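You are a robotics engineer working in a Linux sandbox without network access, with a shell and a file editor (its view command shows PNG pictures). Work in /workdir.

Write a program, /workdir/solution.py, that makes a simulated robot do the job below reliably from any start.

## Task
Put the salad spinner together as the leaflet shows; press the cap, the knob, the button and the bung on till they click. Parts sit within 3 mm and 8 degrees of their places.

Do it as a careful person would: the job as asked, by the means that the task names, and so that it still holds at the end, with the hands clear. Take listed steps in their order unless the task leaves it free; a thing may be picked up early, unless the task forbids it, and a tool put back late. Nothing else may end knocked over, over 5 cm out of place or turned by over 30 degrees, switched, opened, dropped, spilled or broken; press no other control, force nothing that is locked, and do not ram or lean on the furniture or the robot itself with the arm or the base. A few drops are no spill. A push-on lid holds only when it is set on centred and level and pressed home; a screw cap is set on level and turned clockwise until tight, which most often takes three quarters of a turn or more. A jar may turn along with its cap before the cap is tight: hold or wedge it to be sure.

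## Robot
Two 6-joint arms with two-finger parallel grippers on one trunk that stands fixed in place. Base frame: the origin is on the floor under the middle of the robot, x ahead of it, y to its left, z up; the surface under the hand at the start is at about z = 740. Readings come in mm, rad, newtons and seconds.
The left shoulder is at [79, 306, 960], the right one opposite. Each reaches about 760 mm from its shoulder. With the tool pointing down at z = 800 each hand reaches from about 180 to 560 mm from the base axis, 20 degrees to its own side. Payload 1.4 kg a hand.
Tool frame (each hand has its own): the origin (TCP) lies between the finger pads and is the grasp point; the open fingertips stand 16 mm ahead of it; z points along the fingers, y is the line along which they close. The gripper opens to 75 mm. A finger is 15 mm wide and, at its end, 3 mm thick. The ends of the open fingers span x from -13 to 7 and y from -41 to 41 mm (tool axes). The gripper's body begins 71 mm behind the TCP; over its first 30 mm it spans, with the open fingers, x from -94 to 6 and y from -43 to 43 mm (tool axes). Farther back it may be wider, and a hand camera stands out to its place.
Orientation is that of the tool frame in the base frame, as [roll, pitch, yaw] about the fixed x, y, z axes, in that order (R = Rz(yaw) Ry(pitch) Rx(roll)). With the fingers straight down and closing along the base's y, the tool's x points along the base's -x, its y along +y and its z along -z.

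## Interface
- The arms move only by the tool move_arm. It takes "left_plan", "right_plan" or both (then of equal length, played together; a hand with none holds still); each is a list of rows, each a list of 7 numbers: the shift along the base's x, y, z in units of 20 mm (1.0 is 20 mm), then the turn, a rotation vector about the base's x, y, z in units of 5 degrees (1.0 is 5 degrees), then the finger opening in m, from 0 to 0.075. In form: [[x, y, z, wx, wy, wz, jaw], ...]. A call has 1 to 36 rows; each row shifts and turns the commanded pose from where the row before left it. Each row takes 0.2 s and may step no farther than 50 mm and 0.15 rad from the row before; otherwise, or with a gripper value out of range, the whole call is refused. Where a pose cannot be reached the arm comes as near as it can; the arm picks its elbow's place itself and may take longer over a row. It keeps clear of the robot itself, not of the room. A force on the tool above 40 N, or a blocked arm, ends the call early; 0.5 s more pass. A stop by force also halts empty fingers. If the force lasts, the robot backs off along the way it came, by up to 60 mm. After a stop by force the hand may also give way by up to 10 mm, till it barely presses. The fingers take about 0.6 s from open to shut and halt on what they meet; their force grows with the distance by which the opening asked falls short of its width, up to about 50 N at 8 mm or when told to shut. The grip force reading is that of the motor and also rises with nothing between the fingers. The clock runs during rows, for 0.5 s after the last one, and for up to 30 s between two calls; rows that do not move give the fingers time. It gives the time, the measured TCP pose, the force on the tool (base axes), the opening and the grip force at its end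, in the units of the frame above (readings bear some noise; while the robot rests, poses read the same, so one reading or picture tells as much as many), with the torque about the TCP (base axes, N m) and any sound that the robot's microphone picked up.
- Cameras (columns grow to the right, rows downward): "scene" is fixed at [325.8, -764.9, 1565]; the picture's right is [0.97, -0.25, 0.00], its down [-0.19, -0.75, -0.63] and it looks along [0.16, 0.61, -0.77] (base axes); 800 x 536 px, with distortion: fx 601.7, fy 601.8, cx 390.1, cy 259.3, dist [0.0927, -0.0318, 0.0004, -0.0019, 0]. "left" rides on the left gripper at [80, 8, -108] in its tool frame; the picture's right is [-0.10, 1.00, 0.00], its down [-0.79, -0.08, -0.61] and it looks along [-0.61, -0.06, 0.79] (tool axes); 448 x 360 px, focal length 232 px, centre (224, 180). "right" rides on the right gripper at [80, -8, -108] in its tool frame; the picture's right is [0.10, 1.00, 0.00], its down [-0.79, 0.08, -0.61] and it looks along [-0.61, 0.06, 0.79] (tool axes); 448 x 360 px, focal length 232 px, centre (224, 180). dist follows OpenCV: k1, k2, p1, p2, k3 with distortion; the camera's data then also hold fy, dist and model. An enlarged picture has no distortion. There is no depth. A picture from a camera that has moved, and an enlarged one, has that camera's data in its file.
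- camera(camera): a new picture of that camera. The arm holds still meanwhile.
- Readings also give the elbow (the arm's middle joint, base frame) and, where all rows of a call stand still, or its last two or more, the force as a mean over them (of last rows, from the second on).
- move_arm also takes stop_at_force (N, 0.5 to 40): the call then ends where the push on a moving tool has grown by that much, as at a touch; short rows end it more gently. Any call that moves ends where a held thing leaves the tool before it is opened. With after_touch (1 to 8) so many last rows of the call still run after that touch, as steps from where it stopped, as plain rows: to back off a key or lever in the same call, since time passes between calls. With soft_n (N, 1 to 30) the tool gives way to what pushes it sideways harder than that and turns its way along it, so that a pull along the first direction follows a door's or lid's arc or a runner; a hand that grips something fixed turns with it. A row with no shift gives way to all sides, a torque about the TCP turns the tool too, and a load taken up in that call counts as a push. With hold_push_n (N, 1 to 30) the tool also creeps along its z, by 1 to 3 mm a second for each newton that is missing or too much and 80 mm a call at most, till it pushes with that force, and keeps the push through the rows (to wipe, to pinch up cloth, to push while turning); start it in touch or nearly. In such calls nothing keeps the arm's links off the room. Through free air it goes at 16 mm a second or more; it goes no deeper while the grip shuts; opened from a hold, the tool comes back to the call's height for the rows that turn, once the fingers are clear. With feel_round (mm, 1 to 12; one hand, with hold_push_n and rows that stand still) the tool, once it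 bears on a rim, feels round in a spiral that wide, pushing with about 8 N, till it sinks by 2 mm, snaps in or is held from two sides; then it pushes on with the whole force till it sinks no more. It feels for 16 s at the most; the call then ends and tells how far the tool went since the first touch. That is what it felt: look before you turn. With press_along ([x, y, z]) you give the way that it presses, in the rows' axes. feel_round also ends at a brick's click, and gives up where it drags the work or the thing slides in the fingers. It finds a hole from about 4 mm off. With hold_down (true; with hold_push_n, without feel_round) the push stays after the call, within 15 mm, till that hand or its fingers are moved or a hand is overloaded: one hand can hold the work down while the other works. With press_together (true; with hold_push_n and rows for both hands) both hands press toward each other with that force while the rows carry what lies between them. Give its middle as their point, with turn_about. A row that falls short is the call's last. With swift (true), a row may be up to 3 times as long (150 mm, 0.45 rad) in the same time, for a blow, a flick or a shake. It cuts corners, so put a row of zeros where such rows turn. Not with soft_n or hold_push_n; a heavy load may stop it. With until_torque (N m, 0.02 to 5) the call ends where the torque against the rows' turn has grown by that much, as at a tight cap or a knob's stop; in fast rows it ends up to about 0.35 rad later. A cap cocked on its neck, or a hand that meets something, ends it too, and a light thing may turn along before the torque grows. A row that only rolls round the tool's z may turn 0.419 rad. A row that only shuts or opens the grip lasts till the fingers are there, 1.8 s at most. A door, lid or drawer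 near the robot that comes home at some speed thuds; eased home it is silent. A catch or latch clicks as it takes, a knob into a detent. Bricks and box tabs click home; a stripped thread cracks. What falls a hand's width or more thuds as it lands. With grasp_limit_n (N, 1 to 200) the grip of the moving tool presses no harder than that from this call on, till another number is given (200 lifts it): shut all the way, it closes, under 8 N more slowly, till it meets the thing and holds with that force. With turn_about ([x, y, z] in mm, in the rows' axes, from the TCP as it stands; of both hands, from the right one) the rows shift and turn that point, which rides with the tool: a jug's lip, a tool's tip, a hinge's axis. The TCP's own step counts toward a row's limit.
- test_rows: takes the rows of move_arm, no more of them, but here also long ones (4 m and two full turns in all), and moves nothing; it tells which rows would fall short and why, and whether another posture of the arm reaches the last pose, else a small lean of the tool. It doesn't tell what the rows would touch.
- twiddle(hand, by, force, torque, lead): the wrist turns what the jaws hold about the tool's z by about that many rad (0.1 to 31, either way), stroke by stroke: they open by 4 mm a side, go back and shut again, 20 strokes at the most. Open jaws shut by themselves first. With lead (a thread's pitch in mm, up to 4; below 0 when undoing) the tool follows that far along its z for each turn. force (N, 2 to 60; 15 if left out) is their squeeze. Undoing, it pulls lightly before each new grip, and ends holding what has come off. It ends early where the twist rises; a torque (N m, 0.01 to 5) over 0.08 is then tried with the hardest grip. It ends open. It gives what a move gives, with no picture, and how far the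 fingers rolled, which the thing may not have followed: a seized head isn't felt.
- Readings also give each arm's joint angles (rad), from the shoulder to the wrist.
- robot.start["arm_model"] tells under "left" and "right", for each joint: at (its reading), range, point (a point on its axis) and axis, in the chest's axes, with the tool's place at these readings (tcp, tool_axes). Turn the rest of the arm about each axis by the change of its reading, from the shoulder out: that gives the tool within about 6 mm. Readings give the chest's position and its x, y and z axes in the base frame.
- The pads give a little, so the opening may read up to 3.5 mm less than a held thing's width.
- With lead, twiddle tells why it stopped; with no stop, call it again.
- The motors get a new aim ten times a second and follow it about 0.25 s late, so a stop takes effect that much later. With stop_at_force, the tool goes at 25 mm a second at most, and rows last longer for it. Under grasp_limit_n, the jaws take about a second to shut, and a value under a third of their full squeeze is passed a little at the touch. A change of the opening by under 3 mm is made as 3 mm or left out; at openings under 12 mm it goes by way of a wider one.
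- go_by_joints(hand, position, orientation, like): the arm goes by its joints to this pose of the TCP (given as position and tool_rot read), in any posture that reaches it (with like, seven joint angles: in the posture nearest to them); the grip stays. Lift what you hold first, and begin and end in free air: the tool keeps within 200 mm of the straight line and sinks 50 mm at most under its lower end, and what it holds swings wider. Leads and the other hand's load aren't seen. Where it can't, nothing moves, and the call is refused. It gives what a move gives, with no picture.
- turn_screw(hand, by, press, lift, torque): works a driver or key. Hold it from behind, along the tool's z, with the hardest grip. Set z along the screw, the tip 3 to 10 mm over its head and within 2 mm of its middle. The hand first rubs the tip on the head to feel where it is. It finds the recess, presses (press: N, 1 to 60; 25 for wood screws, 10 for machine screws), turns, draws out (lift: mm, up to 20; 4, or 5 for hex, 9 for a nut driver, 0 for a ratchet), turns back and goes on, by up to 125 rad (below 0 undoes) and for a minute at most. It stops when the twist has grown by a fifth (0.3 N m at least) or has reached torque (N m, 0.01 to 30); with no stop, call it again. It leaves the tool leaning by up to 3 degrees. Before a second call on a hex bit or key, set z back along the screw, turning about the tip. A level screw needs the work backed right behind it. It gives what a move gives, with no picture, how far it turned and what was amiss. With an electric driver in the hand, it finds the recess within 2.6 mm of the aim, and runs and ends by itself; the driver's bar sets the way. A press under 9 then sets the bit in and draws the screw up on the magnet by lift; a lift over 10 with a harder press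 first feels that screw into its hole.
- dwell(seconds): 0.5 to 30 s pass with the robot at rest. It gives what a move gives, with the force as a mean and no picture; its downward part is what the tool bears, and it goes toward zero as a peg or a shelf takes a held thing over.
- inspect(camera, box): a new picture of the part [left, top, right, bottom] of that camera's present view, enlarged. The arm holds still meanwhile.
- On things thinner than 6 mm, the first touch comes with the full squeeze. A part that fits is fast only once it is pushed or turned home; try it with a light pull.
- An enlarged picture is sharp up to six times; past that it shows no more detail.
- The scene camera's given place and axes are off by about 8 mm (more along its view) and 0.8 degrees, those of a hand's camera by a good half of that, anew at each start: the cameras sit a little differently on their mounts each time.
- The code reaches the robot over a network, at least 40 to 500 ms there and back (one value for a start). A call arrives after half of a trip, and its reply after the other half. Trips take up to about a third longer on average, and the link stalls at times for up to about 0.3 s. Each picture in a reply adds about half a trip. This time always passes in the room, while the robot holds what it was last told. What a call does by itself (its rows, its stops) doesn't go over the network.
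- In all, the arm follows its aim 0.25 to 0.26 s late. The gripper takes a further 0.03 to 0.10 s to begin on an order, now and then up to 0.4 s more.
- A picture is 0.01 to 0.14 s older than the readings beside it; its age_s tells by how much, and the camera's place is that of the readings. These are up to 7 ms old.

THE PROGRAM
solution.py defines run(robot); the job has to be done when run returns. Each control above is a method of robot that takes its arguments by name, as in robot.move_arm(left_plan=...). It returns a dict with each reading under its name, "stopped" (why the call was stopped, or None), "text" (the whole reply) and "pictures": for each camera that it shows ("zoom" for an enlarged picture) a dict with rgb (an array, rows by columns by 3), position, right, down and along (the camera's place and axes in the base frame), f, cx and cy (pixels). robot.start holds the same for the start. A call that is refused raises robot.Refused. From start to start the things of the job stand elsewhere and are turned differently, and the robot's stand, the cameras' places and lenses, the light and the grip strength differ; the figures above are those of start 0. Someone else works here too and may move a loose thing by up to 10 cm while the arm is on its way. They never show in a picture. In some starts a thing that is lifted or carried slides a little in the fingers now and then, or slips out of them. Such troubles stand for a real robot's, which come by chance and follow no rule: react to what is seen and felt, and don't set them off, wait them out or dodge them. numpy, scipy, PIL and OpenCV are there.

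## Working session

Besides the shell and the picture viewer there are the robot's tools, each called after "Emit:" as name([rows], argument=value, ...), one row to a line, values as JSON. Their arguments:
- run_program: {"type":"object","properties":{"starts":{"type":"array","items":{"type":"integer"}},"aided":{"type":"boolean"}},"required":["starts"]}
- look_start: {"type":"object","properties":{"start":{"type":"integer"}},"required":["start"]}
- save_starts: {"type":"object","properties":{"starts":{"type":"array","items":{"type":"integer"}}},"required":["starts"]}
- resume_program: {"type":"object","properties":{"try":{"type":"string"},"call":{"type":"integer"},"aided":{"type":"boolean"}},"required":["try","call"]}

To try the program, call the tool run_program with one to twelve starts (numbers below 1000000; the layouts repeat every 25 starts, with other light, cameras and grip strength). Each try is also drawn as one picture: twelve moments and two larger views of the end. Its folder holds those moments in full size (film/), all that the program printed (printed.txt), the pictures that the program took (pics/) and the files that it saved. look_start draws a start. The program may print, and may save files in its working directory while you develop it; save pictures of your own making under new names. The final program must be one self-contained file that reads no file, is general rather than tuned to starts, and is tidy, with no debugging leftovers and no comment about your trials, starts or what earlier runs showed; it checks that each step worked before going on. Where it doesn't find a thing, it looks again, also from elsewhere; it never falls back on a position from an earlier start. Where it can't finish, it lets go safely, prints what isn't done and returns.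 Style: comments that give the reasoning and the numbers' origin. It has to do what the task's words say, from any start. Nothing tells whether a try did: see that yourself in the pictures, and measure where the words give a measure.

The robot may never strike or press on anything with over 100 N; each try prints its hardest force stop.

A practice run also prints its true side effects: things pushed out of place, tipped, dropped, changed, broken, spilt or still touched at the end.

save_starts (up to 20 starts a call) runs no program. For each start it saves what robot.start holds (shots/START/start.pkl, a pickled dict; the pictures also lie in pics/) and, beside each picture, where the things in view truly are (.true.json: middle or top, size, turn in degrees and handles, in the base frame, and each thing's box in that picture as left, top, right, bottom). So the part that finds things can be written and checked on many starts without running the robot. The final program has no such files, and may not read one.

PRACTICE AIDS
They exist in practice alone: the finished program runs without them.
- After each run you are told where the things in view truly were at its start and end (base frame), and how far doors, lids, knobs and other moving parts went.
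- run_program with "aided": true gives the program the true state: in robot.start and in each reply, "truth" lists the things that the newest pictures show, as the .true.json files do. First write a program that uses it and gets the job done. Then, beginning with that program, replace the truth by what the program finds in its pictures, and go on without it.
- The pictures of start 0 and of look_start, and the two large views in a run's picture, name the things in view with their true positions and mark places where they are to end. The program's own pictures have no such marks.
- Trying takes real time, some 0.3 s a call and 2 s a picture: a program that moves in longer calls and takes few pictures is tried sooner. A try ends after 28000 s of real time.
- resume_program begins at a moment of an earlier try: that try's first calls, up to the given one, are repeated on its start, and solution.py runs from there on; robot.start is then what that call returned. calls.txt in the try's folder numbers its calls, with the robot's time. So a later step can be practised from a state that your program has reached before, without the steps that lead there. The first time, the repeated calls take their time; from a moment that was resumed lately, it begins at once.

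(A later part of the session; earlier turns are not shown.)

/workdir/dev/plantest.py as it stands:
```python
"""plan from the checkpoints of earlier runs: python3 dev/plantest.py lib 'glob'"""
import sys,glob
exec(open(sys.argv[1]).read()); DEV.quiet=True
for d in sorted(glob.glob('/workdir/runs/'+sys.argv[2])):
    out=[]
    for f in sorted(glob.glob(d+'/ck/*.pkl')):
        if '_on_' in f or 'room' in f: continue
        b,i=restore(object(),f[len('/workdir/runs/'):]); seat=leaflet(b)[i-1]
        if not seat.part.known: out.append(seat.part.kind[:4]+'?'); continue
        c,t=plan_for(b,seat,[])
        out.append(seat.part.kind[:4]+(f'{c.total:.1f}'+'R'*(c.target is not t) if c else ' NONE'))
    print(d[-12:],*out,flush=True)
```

Emit:
run_program(starts=[186,187,188,189,190,191])

```text
start 186: the program ran to its end; ended at 1134 s after 783 calls; force stops 0; side effects: none; picture: runs/043_start186/film.png
truly, at the start (base frame, mm): spinner bowl middle [508.0, -110.0, 790.0], turned -90.0 degrees; spinner basket middle [586.0, 230.0, 787.0], turned -90.0 degrees; drive plate middle [430.0, 106.0, 785.0], turned -90.0 degrees; spinner lid middle [570.0, -433.0, 761.0], turned -90.0 degrees; small gear middle [671.0, -274.0, 757.0], turned -105.0 degrees; planet gear middle [595.0, -292.0, 757.0], turned 25.0 degrees; planet gear middle [449.0, -228.0, 754.0], turned -10.0 degrees; planet gear middle [379.0, -252.0, 757.0], turned -54.0 degrees; crank wheel middle [384.0, -444.0, 768.0], turned 43.0 degrees; spacer collar middle [434.0, -294.0, 752.0], turned 140.0 degrees; brake plunger middle [645.0, -80.0, 751.0], turned 120.0 degrees; centre cap middle [378.0, -348.0, 755.0], turned -90.0 degrees; crank knob middle [666.0, -55.0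, 751.0], turned 145.0 degrees; brake button middle [421.0, 291.0, 759.0], turned -48.0 degrees; bung middle [356.0, 249.0, 759.0], turned -139.0 degrees; gear board middle [508.0, -388.0, 744.0], turned -90.0 degrees
truly, at the end (base frame, mm): spinner bowl middle [459.0, -77.0, 790.0], turned -90.0 degrees; drive plate middle [460.0, -79.0, 862.0], turned -111.0 degrees; spinner lid middle [459.0, -79.0, 846.0], turned -91.0 degrees; crank wheel middle [459.0, -79.0, 864.0], turned -16.0 degrees; spacer collar middle [460.0, -78.0, 885.0], turned -176.0 degrees; brake plunger middle [645.0, -80.0, 751.0], turned 120.0 degrees; centre cap middle [460.0, -79.0, 898.0], turned -45.0 degrees; crank knob middle [661.0, -22.0, 751.0], turned 103.0 degrees; brake button middle [421.0, 291.0, 759.0], turned -48.0 degrees; bung middle [356.0, 249.0, 759.0], turned -140.0 degrees; checked napkin middle [437.0, -671.0, 765.0], its own corners [[418.0, -731.0, 741.0], [520.0, -660.0, 742.0], [496.0, -731.0, 787.0], [344.0, -685.0, 741.0]], 17% lying open
Moving the bowl: the bowl is not where it was.
Fitting the lid: the lid has not come to rest in its place.
Fitting the planet: the hand has met something on its way to the planet.
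Fitting the wheel: the wheel slipped out of the fingers.
Fitting the knob: the knob is out of the hands' reach.
Fitting the knob: the knob is out of the hands' reach.
Fitting the knob: the knob is out of the hands' reach.
Fitting the knob: the knob is out of the hands' reach.
Fitting the knob: the knob is out of the hands' reach.
Fitting the knob: the knob is out of the hands' reach.
Fitting the knob: the knob is out of the hands' reach.
Giving up: the knob could not be fitted.
Not seen to be in place: knob, plunger, button, bung.

start 187: the program ran to its end; ended at 1370 s after 1002 calls; force stops 0; side effects: none; picture: runs/043_start187/film.png
truly, at the start (base frame, mm): spinner bowl middle [528.0, -111.0, 790.0], turned -171.0 degrees; spinner basket middle [593.0, 248.0, 787.0], turned 61.0 degrees; drive plate middle [380.0, 106.0, 785.0], turned -90.0 degrees; spinner lid middle [520.0, -433.0, 761.0], turned -90.0 degrees; small gear middle [595.0, -308.0, 757.0], turned -48.0 degrees; planet gear middle [543.0, -263.0, 757.0], turned -123.0 degrees; planet gear middle [294.0, -242.0, 757.0], turned -68.0 degrees; planet gear middle [367.0, -282.0, 757.0], turned -12.0 degrees; crank wheel middle [320.0, -465.0, 768.0], turned -122.0 degrees; spacer collar middle [383.0, -358.0, 752.0], turned -90.0 degrees; brake plunger middle [514.0, 21.0, 759.0], turned 154.0 degrees; centre cap middle [320.0, -337.0, 755.0], turned -155.0 degrees; crank knob middle [607.0, 54.0, 759.0], turned 178.0 degrees; brake button middle [433.0, 327.0, 757.0], turned -120.0 degrees; bung middle [310.0, 292.0, 759.0], turned 136.0 degrees; gear board middle [458.0, -388.0, 744.0], turned -90.0 degrees
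truly, at the end (base frame, mm): spinner bowl middle [492.0, -122.0, 790.0], turned -159.0 degrees; spinner lid middle [492.0, -123.0, 846.0], turned -84.0 degrees; crank wheel middle [493.0, -123.0, 864.0], turned -138.0 degrees; spacer collar middle [492.0, -123.0, 885.0], turned -67.0 degrees; brake plunger middle [485.0, -50.0, 855.0], turned 160.0 degrees; centre cap middle [492.0, -123.0, 898.0], turned -84.0 degrees; crank knob middle [468.0, -145.0, 894.0], turned -172.0 degrees; brake button middle [485.0, -51.0, 861.0], turned 159.0 degrees; bung middle [499.0, -196.0, 858.0], turned 58.0 degrees; checked napkin middle [387.0, -671.0, 765.0], its own corners [[368.0, -731.0, 741.0], [470.0, -660.0, 742.0], [446.0, -731.0, 787.0], [294.0, -685.0, 741.0]], 17% lying open
Fitting the lid: the lid slipped out of the fingers.
The salad spinner is put together.

start 188: the program ran to its end; ended at 1209 s after 922 calls; force stops 0; side effects: none; picture: runs/043_start188/film.png
truly, at the start (base frame, mm): spinner bowl middle [508.0, 20.0, 790.0], turned -90.0 degrees; spinner basket middle [586.0, 381.0, 787.0], turned -90.0 degrees; drive plate middle [429.0, 258.0, 785.0], turned -90.0 degrees; spinner lid middle [570.0, -283.0, 761.0], turned -90.0 degrees; small gear middle [673.0, -135.0, 757.0], turned 166.0 degrees; planet gear middle [573.0, -128.0, 757.0], turned -90.0 degrees; planet gear middle [333.0, -159.0, 755.0], turned 169.0 degrees; planet gear middle [443.0, -128.0, 757.0], turned -90.0 degrees; crank wheel middle [371.0, -307.0, 768.0], turned -159.0 degrees; spacer collar middle [429.0, -168.0, 752.0], turned -13.0 degrees; brake plunger middle [649.0, 65.0, 751.0], turned 160.0 degrees; centre cap middle [378.0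, -198.0, 755.0], turned -90.0 degrees; crank knob middle [649.0, 122.0, 751.0], turned 103.0 degrees; brake button middle [384.0, 470.0, 759.0], turned 26.0 degrees; bung middle [464.0, 480.0, 754.0], turned -46.0 degrees; gear board middle [508.0, -238.0, 744.0], turned -90.0 degrees
truly, at the end (base frame, mm): spinner bowl middle [414.0, 16.0, 790.0], turned -97.0 degrees; spinner lid middle [414.0, 16.0, 846.0], turned -91.0 degrees; crank wheel middle [414.0, 16.0, 864.0], turned -139.0 degrees; spacer collar middle [414.0, 16.0, 885.0], turned 8.0 degrees; centre cap middle [414.0, 17.0, 898.0], turned -72.0 degrees; crank knob middle [389.0, -6.0, 894.0], turned 159.0 degrees; brake button middle [414.0, 89.0, 861.0], turned -75.0 degrees; bung middle [413.0, -57.0, 858.0], turned -105.0 degrees; checked napkin middle [437.0, -521.0, 765.0], its own corners [[418.0, -581.0, 741.0], [520.0, -509.0, 742.0], [496.0, -581.0, 787.0], [345.0, -535.0, 741.0]], 17% lying open
The salad spinner is put together.

start 189: the program ran to its end; ended at 1288 s after 855 calls; force stops 0; side effects: none; picture: runs/043_start189/film.png
truly, at the start (base frame, mm): spinner bowl middle [529.0, 50.0, 790.0], turned 94.0 degrees; spinner basket middle [604.0, 408.0, 787.0], turned 93.0 degrees; drive plate middle [384.0, 262.0, 785.0], turned 73.0 degrees; spinner lid middle [570.0, -283.0, 761.0], turned -90.0 degrees; small gear middle [620.0, -109.0, 757.0], turned -90.0 degrees; planet gear middle [590.0, -155.0, 757.0], turned -15.0 degrees; planet gear middle [423.0, -80.0, 755.0], turned -165.0 degrees; planet gear middle [348.0, -121.0, 757.0], turned -180.0 degrees; crank wheel middle [387.0, -370.0, 768.0], turned -87.0 degrees; spacer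 collar middle [386.0, -199.0, 752.0], turned -82.0 degrees; brake plunger middle [602.0, 175.0, 759.0], turned 74.0 degrees; centre cap middle [524.0, -157.0, 755.0], turned 13.0 degrees; crank knob middle [669.0, 189.0, 758.0], turned -63.0 degrees; brake button middle [355.0, 482.0, 756.0], turned 153.0 degrees; bung middle [449.0, 461.0, 759.0], turned -70.0 degrees; gear board middle [508.0, -238.0, 744.0], turned -90.0 degrees
truly, at the end (base frame, mm): spinner bowl middle [465.0, 61.0, 790.0], turned 89.0 degrees; spinner lid middle [465.0, 62.0, 846.0], turned -89.0 degrees; crank wheel middle [465.0, 63.0, 864.0], turned -141.0 degrees; spacer collar middle [465.0, 63.0, 885.0], turned -43.0 degrees; centre cap middle [465.0, 63.0, 898.0], turned 39.0 degrees; crank knob middle [438.0, 42.0, 894.0], turned -154.0 degrees; brake button middle [464.0, 135.0, 861.0], turned 34.0 degrees; bung middle [465.0, -11.0, 858.0], turned -80.0 degrees; checked napkin middle [437.0, -521.0, 765.0], its own corners [[418.0, -581.0, 741.0], [520.0, -510.0, 742.0], [496.0, -581.0, 787.0], [344.0, -535.0, 741.0]], 17% lying open
The salad spinner is put together.

start 190: the program ran to its end; ended at 1017 s after 899 calls; force stops 0; side effects: none; picture: runs/043_start190/film.png
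truly, at the start (base frame, mm): spinner bowl middle [508.0, 140.0, 790.0], turned -90.0 degrees; spinner basket middle [665.0, 466.0, 787.0], turned -24.0 degrees; drive plate middle [379.0, 360.0, 785.0], turned -61.0 degrees; spinner lid middle [570.0, -183.0, 761.0], turned -90.0 degrees; small gear middle [638.0, -28.0, 757.0], turned -90.0 degrees; planet gear middle [597.0, -42.0, 757.0], turned -3.0 degrees; planet gear middle [330.0, -43.0, 754.0], turned -88.0 degrees; planet gear middle [383.0, 8.0, 757.0], turned 113.0 degrees; crank wheel middle [400.0, -213.0, 768.0], turned -90.0 degrees; spacer collar middle [443.0, -47.0, 752.0], turned -105.0 degrees; brake plunger middle [661.0, 199.0, 751.0], turned -114.0 degrees; centre cap middle [385.0, -109.0, 755.0], turned 96.0 degrees; crank knob middle [607.0, 285.0, 759.0], turned -78.0 degrees; brake button middle [468.0, 517.0, 759.0], turned -101.0 degrees; bung middle [383.0, 513.0, 759.0], turned -90.0 degrees; checked napkin middle [437.0, -421.0, 765.0], its own corners [[418.0, -481.0, 741.0], [520.0, -409.0, 742.0], [496.0, -481.0, 787.0], [345.0, -435.0, 741.0]], 17% lying open
truly, at the end (base frame, mm): spinner bowl middle [508.0, 140.0, 790.0], turned -90.0 degrees; spinner lid middle [507.0, 141.0, 846.0], turned -95.0 degrees; crank wheel middle [508.0, 140.0, 864.0], turned -133.0 degrees; spacer collar middle [508.0, 141.0, 885.0], turned -85.0 degrees; centre cap middle [508.0, 140.0, 898.0], turned 130.0 degrees; crank knob middle [485.0, 115.0, 894.0], turned -139.0 degrees; brake button middle [513.0, 213.0, 861.0], turned 164.0 degrees; bung middle [501.0, 68.0, 858.0], turned -116.0 degrees
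Fitting the lid: the lid is not where it was.
The salad spinner is put together.

start 191: the program ran to its end; ended at 1020 s after 908 calls; force stops 0; side effects: none; picture: runs/043_start191/film.png
truly, at the start (base frame, mm): spinner bowl middle [508.0, 40.0, 790.0], turned -90.0 degrees; spinner basket middle [652.0, 366.0, 787.0], turned -22.0 degrees; drive plate middle [430.0, 256.0, 785.0], turned -90.0 degrees; spinner lid middle [570.0, -283.0, 761.0], turned -90.0 degrees; small gear middle [658.0, -114.0, 757.0], turned 46.0 degrees; planet gear middle [587.0, -106.0, 757.0], turned -154.0 degrees; planet gear middle [469.0, -80.0, 755.0], turned 75.0 degrees; planet gear middle [376.0, -91.0, 757.0], turned 56.0 degrees; crank wheel middle [344.0, -353.0, 767.0], turned 97.0 degrees; spacer collar middle [492.0, -156.0, 752.0], turned 34.0 degrees; brake plunger middle [672.0, 202.0, 759.0], turned -99.0 degrees; centre cap middle [381.0, -178.0, 755.0], turned 127.0 degrees; crank knob middle [657.0, 120.0, 751.0], turned -44.0 degrees; brake button middle [443.0, 385.0, 759.0], turned -1.0 degrees; bung middle [373.0, 466.0, 759.0], turned 140.0 degrees; gear board middle [508.0, -238.0, 744.0], turned -90.0 degrees
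truly, at the end (base frame, mm): spinner bowl middle [409.0, 58.0, 790.0], turned -94.0 degrees; spinner lid middle [410.0, 60.0, 846.0], turned -92.0 degrees; crank wheel middle [411.0, 60.0, 864.0], turned -139.0 degrees; spacer collar middle [410.0, 60.0, 885.0], turned 108.0 degrees; centre cap middle [410.0, 60.0, 898.0], turned 157.0 degrees; crank knob middle [385.0, 37.0, 894.0], turned 30.0 degrees; brake button middle [413.0, 132.0, 861.0], turned -73.0 degrees; bung middle [407.0, -13.0, 858.0], turned 68.0 degrees; checked napkin middle [437.0, -521.0, 765.0], its own corners [[418.0, -581.0, 741.0], [520.0, -510.0, 742.0], [496.0, -581.0, 787.0], [344.0, -535.0, 741.0]], 17% lying open
Fitting the collar: the collar slipped out of the fingers.
Fitting the knob: the knob is not where it seemed to be.
The salad spinner is put together.
```

View /workdir/runs/043_start186/film.png

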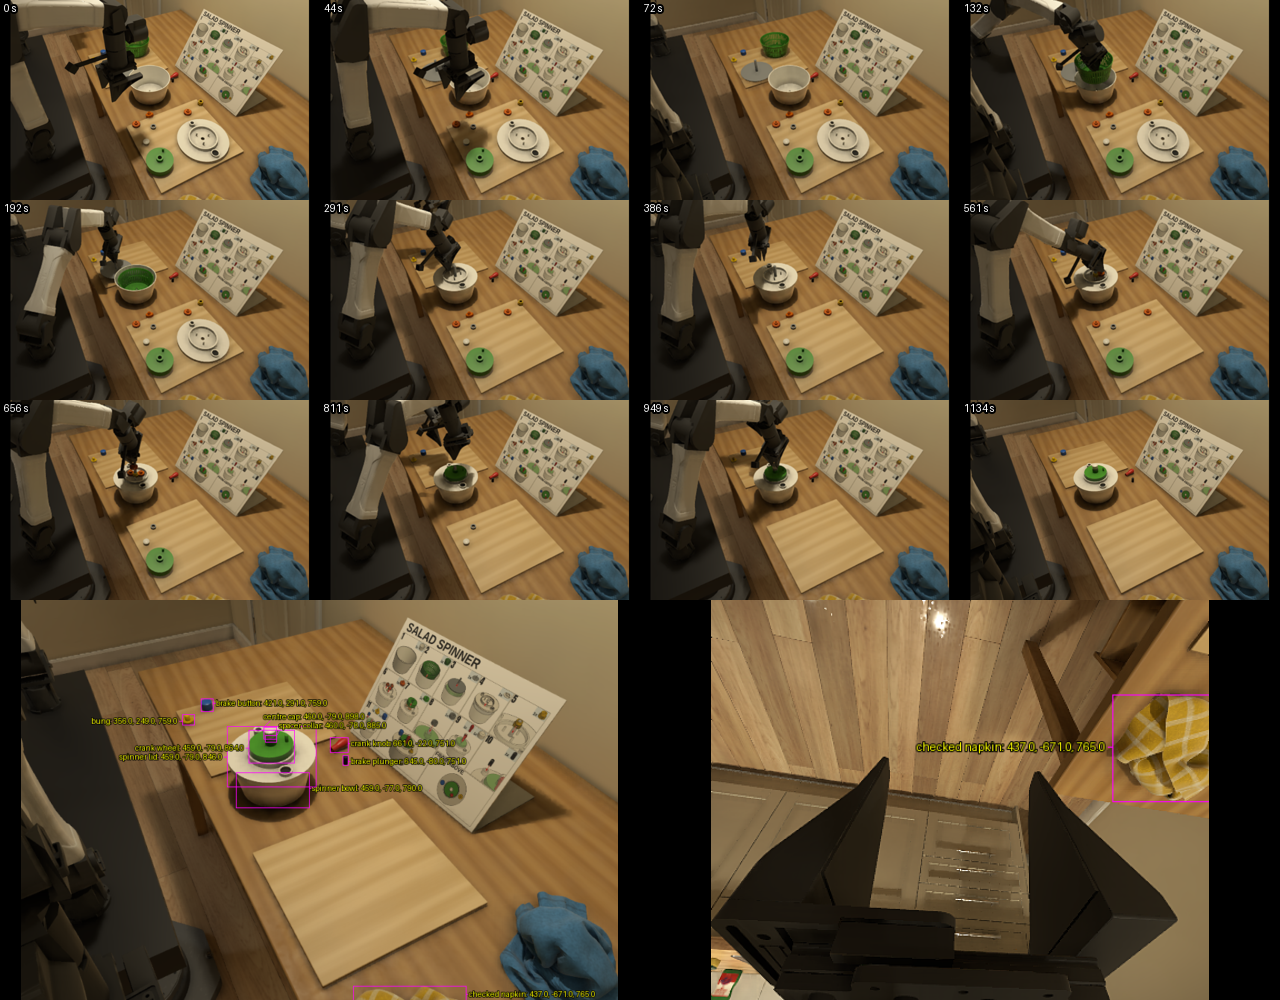

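```bash
cd /workdir; cat runs/043_start186/printed.txt | head -40; sed -n '140,410p' src/50_planning.py
```

```text
Moving the bowl: the bowl is not where it was.
Fitting the lid: the lid has not come to rest in its place.
Fitting the planet: the hand has met something on its way to the planet.
Fitting the wheel: the wheel slipped out of the fingers.
Fitting the knob: the knob is out of the hands' reach.
Fitting the knob: the knob is out of the hands' reach.
Fitting the knob: the knob is out of the hands' reach.
Fitting the knob: the knob is out of the hands' reach.
Fitting the knob: the knob is out of the hands' reach.
Fitting the knob: the knob is out of the hands' reach.
Fitting the knob: the knob is out of the hands' reach.
Giving up: the knob could not be fitted.
Not seen to be in place: knob, plunger, button, bung.
    if not shape.large:
        endwise = pose(shape.middle) @ about(0, np.pi / 2)
        grips += [Grip(kind, endwise @ pose(-PAD - UP * short), shape.height, 2 + 0.6 * short) for short in (0, 3)]
    return grips


class Station:
    """A pose at which a part is picked up or set down, and what each grip costs there.

    The hand has to be able to rise from it by `rise`, and may let go at any of `drops` above it.
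    Grips that are like those of the `failed` carries cost more."""

    def __init__(self, T, obstacles, rise=25, drops=(0,), failed=()):
        self.pose, self.obstacles, self.rise, self.drops, self.failed = T, obstacles, rise, drops, failed
        self.bound, self.cost = functools.cache(self.bound), functools.cache(self.cost)

    def bound(self, arm, grip):
        """The cost of the arm's posture alone, at each spin."""
        tools = self.pose @ grip.holds
        alike = sum((tools * (carry.source.pose @ carry.take))[:, :3, :3].sum((1, 2)) > 1 + 2 * np.cos(25 * DEG)
                    for carry in self.failed if carry.arm is arm)
        flat = np.maximum(tools[:, 2, 2] + np.cos(FLAT), 0)
        return strain(arm, np.array([tools, raised(tools, self.rise)])).max(0) + 2 * alike + 8 * flat

    def cost(self, arm, grip):
        """The whole cost at each spin, and the drop that it takes."""
        costs, drops = np.full(len(SPINS), np.inf), np.zeros(len(SPINS))
        for i in np.flatnonzero(np.isfinite(self.bound(arm, grip))):
            for drop in self.drops:
                cost = self.bound(arm, grip)[i] + 0.12 * drop
                if cost < costs[i]:
                    cost += self.obstacles.crowding(self.pose @ grip.holds[i], grip.width + 2 * LEAST_GAP,
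                                                    np.linspace(drop, max(self.rise, drop), 3))
                    if cost < costs[i]:
                        costs[i], drops[i] = cost, drop
        return costs, drops


class Carry:
    """The cheapest way for one hand to take a part from one station to another; false if there is none.

    `take` and `leave` are the tool's poses in the two stations' frames. Costs only rank the choices:
    an easy carry comes to about 2, one that all but touches things or a joint's stop to 20."""

    def __init__(self, arms, kind, source, target, limit=40.0, yaw=None):
        self.cost, self.arm, self.source, self.target = limit, None, source, target
        options = []
        for arm, grip in itertools.product(arms, grips_for(kind)):
            bound = grip.cost + source.bound(arm, grip).min()
            if bound < limit:
                options.append((bound + target.bound(arm, grip).min(), arm, grip))
        # A part whose yaw shows is turned as the leaflet has it, where that costs little.
        turns = yaw_of(target.pose) + (np.arange(len(SPINS)) - np.arange(len(SPINS))[:, None]) * 10 * DEG
        askew = 0 if yaw is None else 1.5 * np.minimum(np.abs(wrap(turns - yaw)), 2)
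        for bound, arm, grip in sorted(options, key=lambda option: option[0]):
            if bound >= self.cost:
                break
            if not grip.free.any():
                continue
            taking = np.where(grip.free, grip.cost + source.cost(arm, grip)[0], np.inf)
            if taking.min() + target.bound(arm, grip).min() < self.cost:
                setting, drops = target.cost(arm, grip)
                costs = taking[:, None] + setting + askew
                i, j = np.unravel_index(costs.argmin(), costs.shape)
                if costs[i, j] < self.cost:
                    self.cost, self.arm, self.grip, self.drop = costs[i, j], arm, grip, drops[j]
                    self.take, self.leave = grip.holds[i], grip.holds[j]

    def __bool__(self):
        return self.arm is not None


def free_spots(part, obstacles):
    """Level places on and between the boards where the part would stand clear of all else:
    rows of (x, y, z, the room left around it)."""
    corners = np.vstack([put(inverse(board), np.array(BOARD.lines)[:, 0]) for board in obstacles.boards])
    shape, spots = part.shape, []
    foot = norm(shape.cloud[shape.cloud[:, 2] < 9, :2]).max() if shape.large else shape.size
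    ring = (foot + 4) * SPINS[::3, :3, 0]
    area = Convex([(x, y, z) for x, y, _ in corners for z in (0, 2000)])  # surely all table
    others = cKDTree(obstacles.points)
    for x, y in itertools.product(*(np.arange(low, high, 15) for low, high in zip(corners.min(0)[:2], corners.max(0)))):
        levels = obstacles.floor(ring + (x, y, 0))
        if np.ptp(levels) == 0 and area.distance(ring + (x, y, 1000)).max() < 0.2 * foot:
            room = others.query(shape.cloud[::9] + (x, y, levels[0]), distance_upper_bound=70)[0].min()
            spots.append((x, y, levels[0], min(room, 70)))
    return np.array([spot for spot in spots if spot[3] > 8]).reshape(-1, 4)


def rests_for(part, obstacles):
    """A few stations at which the part can be put by to change the grip or the hand."""
    spots, rests = free_spots(part, obstacles), []
    for wanted in (330, 0), (400, 0), (400, 200), (400, -200), (380, 380), (380, -380), (500, 100), (500, -100):
        if not len(spots):
            break
        x, y, z, _ = spots[np.argmin(norm(spots[:, :2] - wanted) - 2.5 * spots[:, 3])]
        spots = spots[norm(spots[:, :2] - (x, y)) > 40]
        rests.append(pose((x, y, z)))
        if not part.shape.large and tilt_of(part.pose) > 55 * DEG:  # it may as well lie, along an arm's reach
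            for side, head in itertools.product(ARM_BASE, (1, -1)):
                rests.append(pose((x, y, z + part.shape.radius)) @ about(2, bearing_of(side, (x, y, z)))
                             @ about(1, head * np.pi / 2) @ pose(-part.shape.middle))
    return [Station(T, obstacles) for T in rests]


def plan_carry(arms, part, source, target):
    """The cheapest way between two stations, straight there or by way of a rest: its cost and its first carry."""
    yaw = LEAFLET_YAW.get(part.kind)
    best = Carry(arms, part.kind, source, target, yaw=yaw)
    total, detour = best.cost, 6  # putting a part by is worth avoiding, but not at any price
    if total > detour + 5:
        for rest in rests_for(part, source.obstacles):
            first = Carry(arms, part.kind, source, rest, total - detour - 2)
            second = first and Carry(arms, part.kind, rest, target, total - detour - first.cost, yaw)
            if second:
                best, total = first, first.cost + second.cost + detour
    DEV.total = total  # dev
    return total, best


def awkwardness(places, size, obstacles):
    """A rough cost of picking up a part of this size at each place: it may be far off, behind
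    something tall, beside another part or on a board's edge."""
    tall, every = (cKDTree(obstacles.points[obstacles.points[:, 2] > z, :2]) for z in (TABLE_Z + 45, 0))
    costs = []
    for base in ARM_BASE.values():
        ways = (base - places)[:, :2]
        # To reach beyond 500 mm the hand has to lean, and lies along 200 mm of the way back to the shoulder.
        room = tall.query(places[:, None, :2] + unit(ways)[:, None] * np.arange(0, 201, 50)[:, None])[0].min(1)
        barred = np.maximum(110 - room, 0) * np.interp(norm(ways), (480, 600), (0.1, 1))
        costs.append((np.maximum(np.abs(norm(ways) - 430) - 130, 0) + barred) / 10)
    levels = np.array([obstacles.floor(places + (size + 6) * way) for way in SPINS[::4, :3, 0]])
    return np.min(costs, 0) + np.maximum(size + 25 - every.query(places[:, :2])[0], 0) / 4 + np.ptp(levels, axis=0) / 4


def pushing_tools(arm, point):
    """Tool poses within reach, in all attitudes, that put the shut fingers' middle, 8 mm from
    their ends, at the point."""
    heading, lean, roll = np.radians(list(itertools.product(
        range(-120, 121, 20), range(5, 66, 10), range(-180, 180, 20)))).T
    tools = leaning(bearing_of(arm.side, point) + heading, lean) @ about(2, roll)
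    tools[:, :3, 3] = point - tools[:, :3, :3] @ [-3, 0, 8]
    return tools[np.isfinite(strain(arm, tools))]


def pressing_tool(arm, point, obstacles):
    """The tool's pose, less the point's, in which the shut fingertips best press down on that point."""
    def cost(hand):
        tool = pose(point) @ hand
        return strain(arm, raised(tool, 20)) + obstacles.crowding(tool, 0, (-4, 8, 20)) + 15 * (1 + hand[2, 2])

    hand = min((about(2, bearing_of(arm.side, point) + heading * DEG) @ hand_across(lean * DEG, 2)
                for heading in range(-80, 81, 20) for lean in range(-10, 51, 10)), key=cost)
    if not np.isfinite(cost(hand)):
        raise Trouble(f"the {arm.side} hand cannot press there")
    return hand


def plan_shove(arms, part, obstacles):
    """How the shut fingers best shove a small part to where it is handier: (arm, tool's start, shift).
    Unlike a grip, that works with the hand rolled any way, its camera clear of the table and the spinner."""
    cloud, size, options = put(part.pose, part.shape.cloud), part.shape.size, []
    own, others, foot = Obstacles([cloud]), cKDTree(obstacles.points), cloud[:, 2].min()

    def open_track(shift):
        """It cannot be shoved up onto a board, nor into another thing, nor towards the table's front edge."""
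        track = np.vstack([cloud[::7] + share * shift for share in np.linspace(0.3, 1, 5)])
        return (obstacles.floor(track).max() < foot + 3 and others.query(track)[0].min() > 4
                and track[:, 0].min() >= min(cloud[:, 0].min(), 330))

    shifts = [far * way for far in (35, 70) for way in SPINS[:, :3, 0] if open_track(far * way)]
    present, *after = awkwardness(part.middle + np.array([0 * UP, *shifts]), size, obstacles)
    tips = np.vstack([piece.corners for piece in hand_pieces(0)[:4:2]])
    for arm in arms:
        tools = pushing_tools(arm, part.middle)
        tools[:, 2, 3] = foot + 3 - (tools[:, 2, :3] @ tips.T).min(1)  # the fingertips pass 3 mm above the ground
        tools = tools[[np.isfinite(obstacles.crowding(tool, 0, (0, 30))) for tool in tools]]
        # The part goes straightest before the fingers' front edges or their two backs.
        faces = unit([(1, 0, 0), (0, 1, 0.18), (0, -1, 0.18)]) @ tools[:, :3, :3].mT
        for shift, worse in zip(shifts, after - present):
            costs = np.maximum(*(strain(arm, pose(end) @ tools) for end in (-(size + 10) * unit(shift), shift)))
            costs += 10 * (1 - (faces @ unit(shift)).max(1)) + worse
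            options += [(costs[i], arm, tools[i], shift) for i in np.argsort(costs)[:12] if worse < 3]
    best, least = None, np.inf
    for cost, arm, tool, shift in sorted(options, key=lambda option: option[0]):
        if cost >= least:
            break
        way = unit(shift)
        start = pose(-8 * way) @ tool
        while min(own.gaps(raised(start, z), hand_pieces(0)).min() for z in (0, 10, 25)) < 4:
            start = pose(-3 * way) @ start
        stroke = tool[:3, 3] - start[:3, 3] + shift - 0.7 * size * way
        stops = [pose(share * stroke) @ start for share in (0, 0.5, 1)]
        cost += max(strain(arm, T) / 2 + obstacles.crowding(T, 0, (0, 15, 30)) for T in stops)
        if cost < least:
            best, least = (arm, start, stroke), cost
    if not best:
        raise Trouble(f"the {part.name} is out of the hands' reach")
    DEV.note("SHOVE", part.name, part.middle, best[0].side, best[2], best[1][:3, 2], best[1][:3, 0], least)  # dev
    return best


def lifted(arm, T, height):
    """The posture with the tool so far above T, or as near to that as the arm gets."""
    return np.clip(arm.joints(raised(T, height), 0.4), JOINT_LOW + 0.04, JOINT_HIGH - 0.04)


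def path_to(arm, goal, obstacles):
    """Joint postures from here to the true tool pose goal: up, across and down, as low as is safe."""
    pieces = hand_pieces(round(arm.width if arm.load else arm.jaw))
    if arm.load:
        pieces = pieces + [Convex(put(arm.load.local, arm.load.shape.cloud[::5]), 2)]

    def gap(T):
        return obstacles.gaps(T, pieces).min()

    def beside(T):
        """A pose near T from which the hand can rise freely, in case something overhangs it."""
        def room(T):
            return min(gap(arm.truly(lifted(arm, T, z))) for z in range(0, 130, 25))
        shifts = [0 * UP, *(far * way for far in (15, 30, 55) for way in SPINS[::4, :3, 0])]
        return pose(max(shifts, key=lambda shift: min(room(pose(shift) @ T), 12) - norm(shift) / 15)) @ T

    options, least = [], min(0, gap(arm.pose) - 1)
    for sidestep in False, True:
        if max((gap for _, gap, _ in options), default=-np.inf) > min(6, gap(arm.pose) - 1, gap(goal) - 1):
            break
        ends = [beside(T) if sidestep else T for T in (arm.pose, goal)]
        lowest = min(arm.pose[2, 3], goal[2, 3])
        for height in [0] + [z for z in (830, 870, 910, 950, 990, 1040, 1100) if z > lowest]:
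            first, last = ([lifted(arm, T, z) for z in (0, height - T[2, 3])[not sidestep:] if z >= 0] for T in ends)
            path = np.vstack([np.linspace(a, b, int(np.abs(b - a).max() / 0.05) + 2)[1:]
                              for a, b in itertools.pairwise([arm.q, *first, *last[::-1], arm.joints(goal)])])
            poses = np.array([arm.pose] + [arm.truly(q) for q in path])
            lengths, gaps = norm(np.diff(poses[:, :3, 3], axis=0)), np.array([gap(T) for T in poses[1:]])
            if gaps.min() > least:
                options.append(((lengths + 2) @ (1 + 40 * np.exp(-gaps / 7)), gaps.min(), path))
                if gaps.min() > 25:
                    break
    if not options:
        raise Trouble(f"the {arm.side} hand has no free way there")
    return min(options, key=lambda option: option[0])[2]


def viewpoints(arm, points, obstacles, hidden_from, dip, besides):
    """The best few tool poses from which the arm's camera sees these points, looking down by about
    `dip` and across the lines of sight `besides`; hidden_from(eye, points) tells which are covered."""
    middle, mount = points.mean(0), arm.camera.local[:3, 3]
    way = bearing_of(arm.side, middle)
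    # The lines of sight pass over or between the open fingers.
    heading, lean, up, aside, far = np.array(list(itertools.product(
        range(-75, 76, 25), range(0, 80, 13), (18, 33), (-20, 0, 20), (210, 280, 360, 460)))).T
    tools = leaning(way + heading * DEG, lean * DEG)
    rays = (tools @ about(1, -up * DEG) @ about(0, aside * DEG))[:, :3, 2]
    eyes = middle - far[:, None] * rays
    tools[:, :3, 3] = eyes - tools[:, :3, :3] @ mount
    alike = np.max([np.abs(rays @ other) for other in besides] + [0 * far], axis=0)
    bounds = strain(arm, tools) + far / 200 + 4 * alike ** 2 + 8 * (rays[:, 2] + np.sin(dip)) ** 2
    bounds[tools[:, 2, 3] < TABLE_Z + 70] = np.inf
    found = []
    for i in np.argsort(bounds)[:250]:
        if bounds[i] > (found[5][0] if len(found) > 5 else 12):
            break
        gap = obstacles.gaps(tools[i], hand_pieces(75)).min()
        if gap > 20:
            found = sorted(found + [(bounds[i] + (40 - gap) / 15 + 7 * hidden_from(eyes[i], points).mean(), i)])
    return [tools[i] for _, i in found[:6]]
```

```bash
cd /workdir && cat dev/roomtest.py; echo ------; cat dev/shovemap.py; echo ------; cat dev/plantest2.py; echo -----; grep -n "" runs/043_start186/calls.txt | sed -n '1,3p;60,125p' | cut -c1-150
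```

```text
import sys
exec(open('/workdir/dev/plantest.py').read().split('move=int')[0])
notes=[]; DEV.note=lambda *a: notes.append(a)
for s in map(int,sys.argv[1:]):
    b=setup(s,np.random.default_rng(s)); t0=time.time(); notes.clear()
    g=make_room(b); f=lambda k: '({:.0f},{:.0f})'.format(*b.part(k).middle[:2]); n=notes[0]; t1=time.time()
    bowl=b.part('bowl'); at=(g if g is not None else bowl.pose)[:3,3]
    sp=np.r_[bowl.shape.cloud, SHAPES["lid"].cloud + UP * 92.5,SHAPES["wheel"].cloud + UP * 103.5]+at
    ob=Obstacles([sp],b.obstacles().boards)
    print(s,f'{t1-t0:.0f}s bowl',f('bowl'),'knob',f('knob'),'plunger',f('plunger'),f'{n[2]:.0f}>{n[4]:.0f}',None if g is None else g[:2,3].round(),*[f'{p.kind}{c:.0f}' for p in b.parts if p.known and not p.shape.large and (c:=taking_cost(b.arms,p,ob,25))>3.5],flush=True)
------
"""where round the spinner a small part can be shoved: python3 dev/shovemap.py ck"""
import sys,glob
exec(open('/workdir/tmp/lib.py').read()); DEV.quiet=True
b,i=restore(object(),sys.argv[1]); seat=leaflet(b)[i-1]; p=seat.part; bowl=b.part('bowl').pose[:3,3]; rng=np.random.default_rng(0)
print(p.kind,bowl)
ob=b.obstacles([p]); tree=cKDTree(ob.points)
for a in range(-90,91,30) if len(sys.argv)<3 else eval(sys.argv[2]):
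    out=[]; t0=time.time()
    for r in (0,110,135,165):
        T0=about(2,rng.uniform(0,6.3))@about(1,rng.choice(resting_tilts(p.kind)[:-1]))
        for rr in [r] if r else range(75,110,2):
            at=bowl+rr*np.array([np.cos(a*DEG),np.sin(a*DEG),0]); T=T0.copy(); T[:3,3]=at-T[:3,:3]@p.shape.middle
            c=put(T,p.shape.cloud); T[2,3]+=ob.floor(c).max()-c[:,2].min()
            if tree.query(put(T,p.shape.cloud))[0].min()>2: break
        p.reset(T,spread(1,1)); p.known=True
        try:
            arm,start,shift=plan_shove(b.arms,p,ob); out.append(f'{rr}:{arm.side[0]}({shift[0]:.0f},{shift[1]:.0f})')
        except Trouble:
            c=taking_cost(b.arms,p,ob,40); out.append(f'{rr}:NONE/grip{c:.0f}')
    print(a,*[f'{o:18}' for o in out],f'{(time.time()-t0)/4:.0f}s',flush=True)
------
import sys
exec(open('/workdir/dev/plantest.py').read().split('move=int')[0])
for s in map(int,sys.argv[1:]):
    b=setup(s,np.random.default_rng(s)); t0=time.time(); out=[]
    for stage in('bowl','all'):
        if stage=='all':
            done=[]
            for kind,par,off,rise,drops in STEPS[:10]:
                p=next((p for p in b.parts if p.kind==kind and p not in done)); done.append(p); p.local=b.part(par).pose@pose(off); p.known=True
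        for kind in('knob','plunger'):
            p=b.part(kind); ob=b.obstacles([p]); src=Station(p.pose,ob); best=(np.inf,)
            for arm,grip in itertools.product(b.arms,grips_for(kind)):
                if grip.cost+src.bound(arm,grip).min()<best[0] and grip.free.any():
                    c=np.where(grip.free,grip.cost+src.cost(arm,grip)[0],np.inf)
                    if c.min()<best[0]: best=(c.min(),arm.side[0],tilt_of(p.pose@grip.holds[c.argmin()]@about(0,np.pi))/DEG)
            out.append(f'{stage} {kind} '+(f'{best[0]:.1f}{best[1]}{best[2]:.0f}' if len(best)>1 else 'FAIL'))
    print(s,f'{time.time()-t0:.0f}s',', '.join(out),flush=True)
-----
1:1 0.2 s test_rows
2:2 4.4 s move_arm
3:3 4.8 s test_rows
60:60 96.3 s inspect
61:61 97.6 s camera
62:62 98.1 s camera
63:63 98.6 s inspect
64:64 99.5 s test_rows
65:65 105.9 s move_arm
66:66 106.2 s camera
67:67 107.1 s inspect
68:68 109.9 s test_rows
69:69 115.9 s move_arm
70:70 116.2 s camera
71:71 116.6 s camera
72:72 117.0 s inspect
73:73 120.0 s move_arm
74:74 120.3 s camera
75:75 121.9 s move_arm
76:76 123.3 s move_arm
77:77 124.7 s move_arm
78:78 126.6 s move_arm
79:79 126.9 s camera
80:80 127.5 s test_rows
81:81 132.5 s move_arm
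82:82 132.8 s camera
83:83 133.2 s camera
84:84 134.6 s move_arm
85:85 134.8 s camera
86:86 135.3 s inspect
87:87 138.6 s move_arm
88:88 141.2 s move_arm
89:89 143.8 s move_arm
90:90 146.4 s move_arm
91:91 147.6 s move_arm
92:92 147.9 s camera
93:93 148.3 s inspect
94:94 149.8 s move_arm
95:95 150.0 s camera
96:96 150.5 s inspect
97:97 152.1 s move_arm
98:98 153.5 s move_arm
99:99 154.9 s move_arm
100:100 156.1 s move_arm
101:101 157.3 s move_arm
102:102 158.6 s move_arm
103:103 160.2 s move_arm
104:104 162.0 s move_arm
105:105 165.6 s move_arm
106:106 165.9 s camera
107:107 166.3 s inspect
108:108 167.5 s test_rows
109:109 174.1 s move_arm
110:110 174.8 s test_rows
111:111 181.8 s move_arm
112:112 182.1 s camera
113:113 182.5 s camera
114:114 182.9 s inspect
115:115 184.8 s move_arm
116:116 185.1 s camera
117:117 186.7 s move_arm
118:118 187.9 s move_arm
119:119 189.2 s move_arm
120:120 191.2 s move_arm
121:121 191.5 s camera
122:122 192.2 s test_rows
123:123 196.2 s move_arm
124:124 196.4 s camera
125:125 196.9 s camera
```

```bash
cd /workdir && cat src/60_bench.py
```

```text
# ======================================================================================
# Moving and looking
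# ======================================================================================


def rows_through(arm, poses):
    """The rows for move_arm, whose units are 20 mm, 5 degrees and, for the opening, metres."""
    return [[*map(float, step_to(b, a) / spread(20, 5)), arm.jaw / 1000] for a, b in itertools.pairwise(poses)]


def shortfall(reply):
    """By how many mm a row falls short at the worst; a turn counts as at the hand's length."""
    found = re.findall(r"short by ([\d.]+) mm and ([\d.]+) rad", reply["text"])
    return max([float(mm) + 100 * float(rad) for mm, rad in found], default=0.0)


class Bench:
    """The robot and all that is known of its workplace."""

    def __init__(self, robot):
        self.robot, self.belief = robot, Belief()
        self.arms = [Arm(self.belief, side, robot.start) for side in ARM_BASE]
        # The scene camera's stated place is off by about 8 mm and 0.8 degrees.
        self.scene = Camera(self.belief, "scene", robot.start["pictures"]["scene"], spread(10, 1))
        self.boards = [Thing(self.belief, "board") for _ in range(2)]
        self.parts = [Thing(self.belief, kind) for kind in SHAPES for _ in range(3 if kind == "planet" else 1)]
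        self.clicks = self.upsets = 0  # how many have been heard, and how often a thing was not where it should be

    def part(self, kind):
        return next(part for part in self.parts if part.kind == kind)

    def other(self, arm):
        return self.arms[1 - self.arms.index(arm)]

    def nearest_arms(self, point):
        return sorted(self.arms, key=lambda arm: norm(point - ARM_BASE[arm.side]))

    def landmarks(self):
        """The large parts, but for the basket once it is in: its rim would be taken for the plate's."""
        return [part for part in self.parts
                if part.known and part.shape.large and not (part.kind == "basket" and part.parent)]

    def ask(self, control, **arguments):
        """Calls one of the robot's controls, and takes in all that its reply tells."""
        try:
            reply = getattr(self.robot, control)(**arguments)
        except self.robot.Refused as refusal:
            raise Trouble(f"{control} was refused ({refusal})") from refusal
        DEV.asked(self, control, arguments, reply)  # dev
        self.clicks += bool(re.search("heard:.*(snap|click)", reply["text"]))
        for arm in self.arms:
            if arm.side + "_position" in reply:
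                arm.take_reading(reply)
            elif arguments.get("camera") == arm.side:  # a picture's place tells how far the arm has crept
                picture, = reply["pictures"].values()
                arm.take_pose(stated_pose(picture) @ inverse(arm.camera.mount))
        return reply

    def obstacles(self, without=(), arms=()):
        """The boards, the known parts but for those in `without`, and these arms."""
        clouds = [put(part.pose, part.shape.cloud) for part in self.parts if part.known and part not in without]
        return Obstacles(clouds + [body_points(arm) for arm in arms],
                         [inverse(board.pose) for board in self.boards if board.known])

    def ground(self, points):
        """The height at which something let go at each point would land: on the table, a board or a large part."""
        heights = self.obstacles(self.parts).floor(points)
        for part in self.parts:
            if part.known and part.shape.large:
                top = part.pose[2, 3] + part.shape.top(points - part.pose[:3, 3])
                heights = np.maximum(heights, np.where(top < points[:, 2], top, 0))
        return heights

    def in_area(self, points):
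        """Which points lie where the things are. The table's front edge runs just before the boards."""
        if not self.boards[0].known:
            return np.ones(points.shape[:-1], bool)
        corners = np.vstack([put(board.pose, np.array(BOARD.lines)[:, 0]) for board in self.boards])
        return np.all((points > corners.min(0) - (25, 150, np.inf)) & (points < corners.max(0) + (90, 150, np.inf)), -1)

    # ---------------------------------------------------------------------- moving

    def drive(self, arm, poses, pace=30, rest=0, **options):
        """Takes the tool from its present reading through these, by up to pace mm a row, and
        then stands still for rest rows. Gives the last reply."""
        poses = [arm.read, *arm.aims(poses)]
        steps = np.array([step_to(b, a) for a, b in itertools.pairwise(poses)])
        marks = np.r_[0, np.cumsum(np.maximum(norm(steps[:, :3]) / pace, norm(steps[:, 3:]) / 0.13) + 1e-6)]
        count = int(np.ceil(marks[-1]))
        times = np.linspace(0, marks[-1], count + 1)[1:]
        if count > 3:  # the first and the last row go at a third of the pace
            times = np.interp(np.arange(1, count + 3), [0, 1, count + 1, count + 2],
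                              [0, 1 / 3, marks[-1] - 1 / 3, marks[-1]])
        legs = np.minimum(np.searchsorted(marks, times), len(steps)) - 1
        poses = [arm.read] + [nudged(poses[i], steps[i] * (t - marks[i]) / (marks[i + 1] - marks[i]))
                              for i, t in zip(legs, times)]
        rows = rows_through(arm, poses + poses[-1:] * rest)
        for first in range(0, len(rows), 36):
            reply = self.ask("move_arm", **{arm.side + "_plan": rows[first:first + 36]}, **options)
            if arm.load and (arm.width < 0.8 or "left the tool" in reply["text"]):
                part, arm.load = arm.load, None
                part.lose()
                raise Trouble(f"the {part.name} slipped out of the fingers")
            if reply["stopped"] and not options or shortfall(reply) > 6:
                raise Trouble(f"the {arm.side} arm was stopped: {reply['stopped'] or 'out of reach'}")
        return reply

    def nudge(self, arm, step, pace=4):
        """A short step; one row of rest lets the arm settle before it is read."""
        self.drive(arm, [nudged(arm.read, np.pad(step, (0, 6 - len(step))))], pace, rest=1)
        arm.review_lag()

    def travel(self, arm, goal, jaw=None):
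        """Goes to a true tool pose, over whatever is in the way, and arrives with this opening.
        The fingers open on the way, unless they lack the room for that where they set out."""
        obstacles, jaw = self.obstacles([arm.load], [self.other(arm)]), arm.jaw if jaw is None else jaw
        if jaw < arm.width + 3 or obstacles.gaps(arm.pose, hand_pieces(round(jaw))).min() > 6:
            arm.jaw = jaw
        path = path_to(arm, goal, obstacles)
        poses = [tool_at(arm.side, q) for q in path]
        trial = rows_through(arm, [arm.read] + poses[::-(len(poses) // 12 + 1)][::-1])
        if shortfall(self.ask("test_rows", **{arm.side + "_plan": trial})) > 6:
            raise Trouble(f"the {arm.side} arm cannot go that way")
        self.drive(arm, poses, 28 if arm.load else 42, rest=1)
        if arm.jaw != jaw:
            self.set_jaw(arm, jaw)

    def bring_camera(self, arm, points, dip, thing=None, besides=()):
        """Takes an empty hand to where its camera sees these points (of that thing) well.
        Gives the view from there, or None if it cannot get to any such place."""
        obstacles = self.obstacles()
        # The other hand needs room to go down with its part, and up again.
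        obstacles.points = np.vstack([obstacles.points, *(body_points(self.other(arm)) + UP * z for z in (-45, 0, 45))])
        for goal in viewpoints(arm, points, obstacles, self.cover(arm.camera, thing), dip, besides):
            with contextlib.suppress(Trouble):
                self.travel(arm, goal, 75)
                if self.other(arm).load:
                    self.leave_room(arm)
                view = self.shoot(arm.camera)
                self.take_bearings(view, [thing])
                return view
        return None

    def leave_room(self, arm):
        """Backs off for as long as the robot would halt the other hand, near its present axis, for this arm's sake."""
        other = self.other(arm)
        away = unit(arm.pose[:3, 3] - other.pose[:3, 3])
        poses = [other.read] + [pose(12 * away + UP * z) @ other.read for z in (30, 0, -30, -60)]
        for _ in range(4):
            if "other arm" not in self.ask("test_rows", **{other.side + "_plan": rows_through(other, poses)})["text"]:
                break
            DEV.note("LEAVING ROOM")  # dev
            self.travel(arm, pose(25 * away) @ arm.pose)

    def glide(self, arm, goal, pace=12, within=0.0, tries=1):
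        """Goes straight to a true tool pose nearby. Each step ends a mm or two off at random, so
        it is repeated until the height is `within` so much, and the rest within a little more.
        It gives way to whatever it meets, and tells whether it has got to within 4 mm all the same."""
        for _ in range(tries):
            step = step_to(goal, arm.pose)
            if np.all(np.abs(step) < within * spread((1.5, 1.5, 1), 1.5)):
                break
            self.nudge(arm, step, pace)
            if arm.force[2] > 7 or norm(arm.force) > 11:  # in free air, friction shows as less
                short = norm(step_to(goal, arm.pose)[:3])
                self.nudge(arm, 0.4 * arm.force)
                DEV.note("MET SOMETHING", short)  # dev
                return short < 4
        return True

    def lift(self, arm, height, pace=10):
        """Raises the tool, as straight as the arm's reach allows."""
        self.drive(arm, [tool_at(arm.side, lifted(arm, arm.pose, h)) for h in (height / 2, height)], pace)

    def set_jaw(self, arm, opening):
        arm.jaw = float(np.clip(opening, 0, 75))
        with contextlib.suppress(Trouble):  # the fingers move even where the arm strains to hold its pose
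            self.drive(arm, [arm.read], rest=1)

    def park(self, arm, other_first=True):
        """Swings the arm out to its side, where it hides nothing and is in nobody's way."""
        way = np.sign(ARM_BASE[arm.side][1]) * 85 * DEG
        goal = pose(ARM_BASE[arm.side]) @ about(2, way) @ pose((260, 0, 45)) @ leaning(0, 10 * DEG)
        try:
            if norm(step_to(goal, arm.pose)[:3]) > 50:
                self.travel(arm, goal)
        except Trouble:
            if not other_first or self.other(arm).load:
                raise
            self.park(self.other(arm), False)
            self.park(arm, False)

    # ---------------------------------------------------------------------- looking

    def shoot(self, camera, point=None, radius=None):
        """A picture; given a point, an enlarged one that holds this many mm around it."""
        if point is not None:
            x, y, z = put(inverse(camera.pose), point)
            k1, k2 = camera.distortion[:2]
            ray = np.array([x, y]) / max(z, 20)
            middle = camera.centre + camera.f * ray * (1 + k1 * ray @ ray + k2 * (ray @ ray) ** 2)
            # Enlarged pictures gain nothing past six times.
            share = max(2 * radius * camera.f / max(z, 20) * np.sqrt(1 + ray @ ray) / camera.extent[1], 1 / 6)
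            if share < 0.85:
                half = camera.extent * share / 2
                middle = np.clip(middle, half, camera.extent - half)
                window = [int(round(v)) for v in (*(middle - half), *(middle + half))]
                return View(camera, self.ask("inspect", camera=camera.name, box=window)["pictures"]["zoom"])
        return View(camera, self.ask("camera", camera=camera.name)["pictures"][camera.name])

    def cover(self, camera, thing=None):
        """Gives hidden(eye, points): which points the hands and the other parts hide from an eye."""
        covers = [(part.pose, part.shape, {}) for part in self.parts if part.known and part is not thing]
        for arm in self.arms:
            own = camera is arm.camera
            covers += [(arm.pose, piece, {"margin": 1 if own else 2})
                       for piece in hand_pieces(round(arm.width))[:5 if own else None]]
            if not own:
                covers += [(T, ARM_LINK, {"margin": 5}) for T in links_at(arm.side, arm.q)[1:3]]
        covers = [(inverse(T), put(T, shape.middle), shape, more) for T, shape, more in covers]

        def hidden(eye, points):
            hit, rays, far = np.zeros(len(points), bool), unit(points - eye), norm(points - eye)
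            for back, middle, shape, more in covers:
                along = np.clip(rays @ (middle - eye), 0, far)
                near = ~hit & (norm(eye + rays * along[:, None] - middle) < shape.size + 5)
                if near.any():
                    hit[near] = shape.blocks(put(back, points[near]), put(back, eye), **more)
            return hit
        return hidden

    def hider(self, camera, thing=None):
        """As cover(), but for the camera where it is now, and for points in its own frame."""
        eye, hidden = camera.pose, self.cover(camera, thing)
        return lambda points: hidden(eye[:3, 3], put(eye, points))

    def fit(self, view, thing, thorough=False):
        """Lays the thing's edges on the view, as far from where it is believed to be as is in doubt."""
        M, J = self.belief.between(view.camera, thing)
        return Fit(view, thing.shape, M, J @ self.belief.cov @ J.T, self.hider(view.camera, thing), thorough=thorough)

    def learn_from(self, fit, thing):
        self.belief.learn(self.belief.between(fit.view.camera, thing)[1], fit.info, fit.pull)

    def measure(self, view, thing, firm=False):
        """Learns from where the thing is in this view; tells whether it was seen there."""
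        fit, before = self.fit(view, thing), self.belief.cov.copy()
        # Perhaps it has been nudged, alone or with all else: that is believed if it explains the picture better.
        for alone in (True, False)[not thing.parent:]:
            if firm or fit.count < 20 or fit.match > 0.7 and fit.surprise < 10:
                break
            kept, self.belief.cov = self.belief.cov, before.copy()
            thing.loosen(alone=alone)
            if view.camera.parent and not alone:
                view.camera.parent.loosen()
            again = self.fit(view, thing, thorough=not alone)
            gain = again.match - fit.match + 0.004 * (fit.surprise - again.surprise)
            if again.good and again.count >= 20 and gain > 0.07:
                again.loose = f"LOOSE{'' if alone else 'ALL'}(m{fit.match:.2f} s{fit.surprise:.0f})"  # dev
                fit = again
                self.upsets += 1
            else:
                self.belief.cov = kept
        DEV.fitted(self, view, thing, fit)  # dev
        if fit.good:
            self.learn_from(fit, thing)
        return fit.good

    def look_at(self, cameras, things, point, radius):
        """Measures these things in an enlarged picture from each camera; gives those that were seen."""
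        upsets, views = self.upsets, [self.shoot(camera, point, radius) for camera in cameras]
        pairs = list(itertools.product(views, things))
        seen = {thing for view, thing in pairs if self.measure(view, thing)}
        if self.upsets > upsets and len(pairs) > 1:  # what was learnt before the upset has been doubted with it
            seen |= {thing for view, thing in pairs if self.measure(view, thing, firm=True)}
        return seen

    def take_bearings(self, view, without=()):
        """Measures the large parts in a view, which fixes where its camera truly is."""
        large = [part for part in self.landmarks()
                 if part not in without and view.shows(put(inverse(view.camera.pose), part.middle), -40)]
        large.sort(key=lambda part: -unit(put(inverse(view.camera.pose), part.middle))[2])
        return sum(self.measure(view, part) for part in large)

    def check_fingers(self, arm):
        """Measures where the camera sits on the hand, by the open fingers in its picture.
        Gives the number of pictures in which that worked."""
        good = 0
        for view in self.shoot(arm.camera), self.shoot(arm.camera, put(arm.pose, (-12, 0, 0)), 48):
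            M, J = self.belief.between(arm.camera, arm)
            fit = Fit(view, finger_edges(arm.width), M, J @ self.belief.cov @ J.T, nothing_hidden, thorough=True)
            DEV.fitted(self, view, None, fit)  # dev
            if fit.good and fit.match > 0.66:  # more than one finger alone could give
                self.learn_from(fit, arm)
                good += 1
        return good
```

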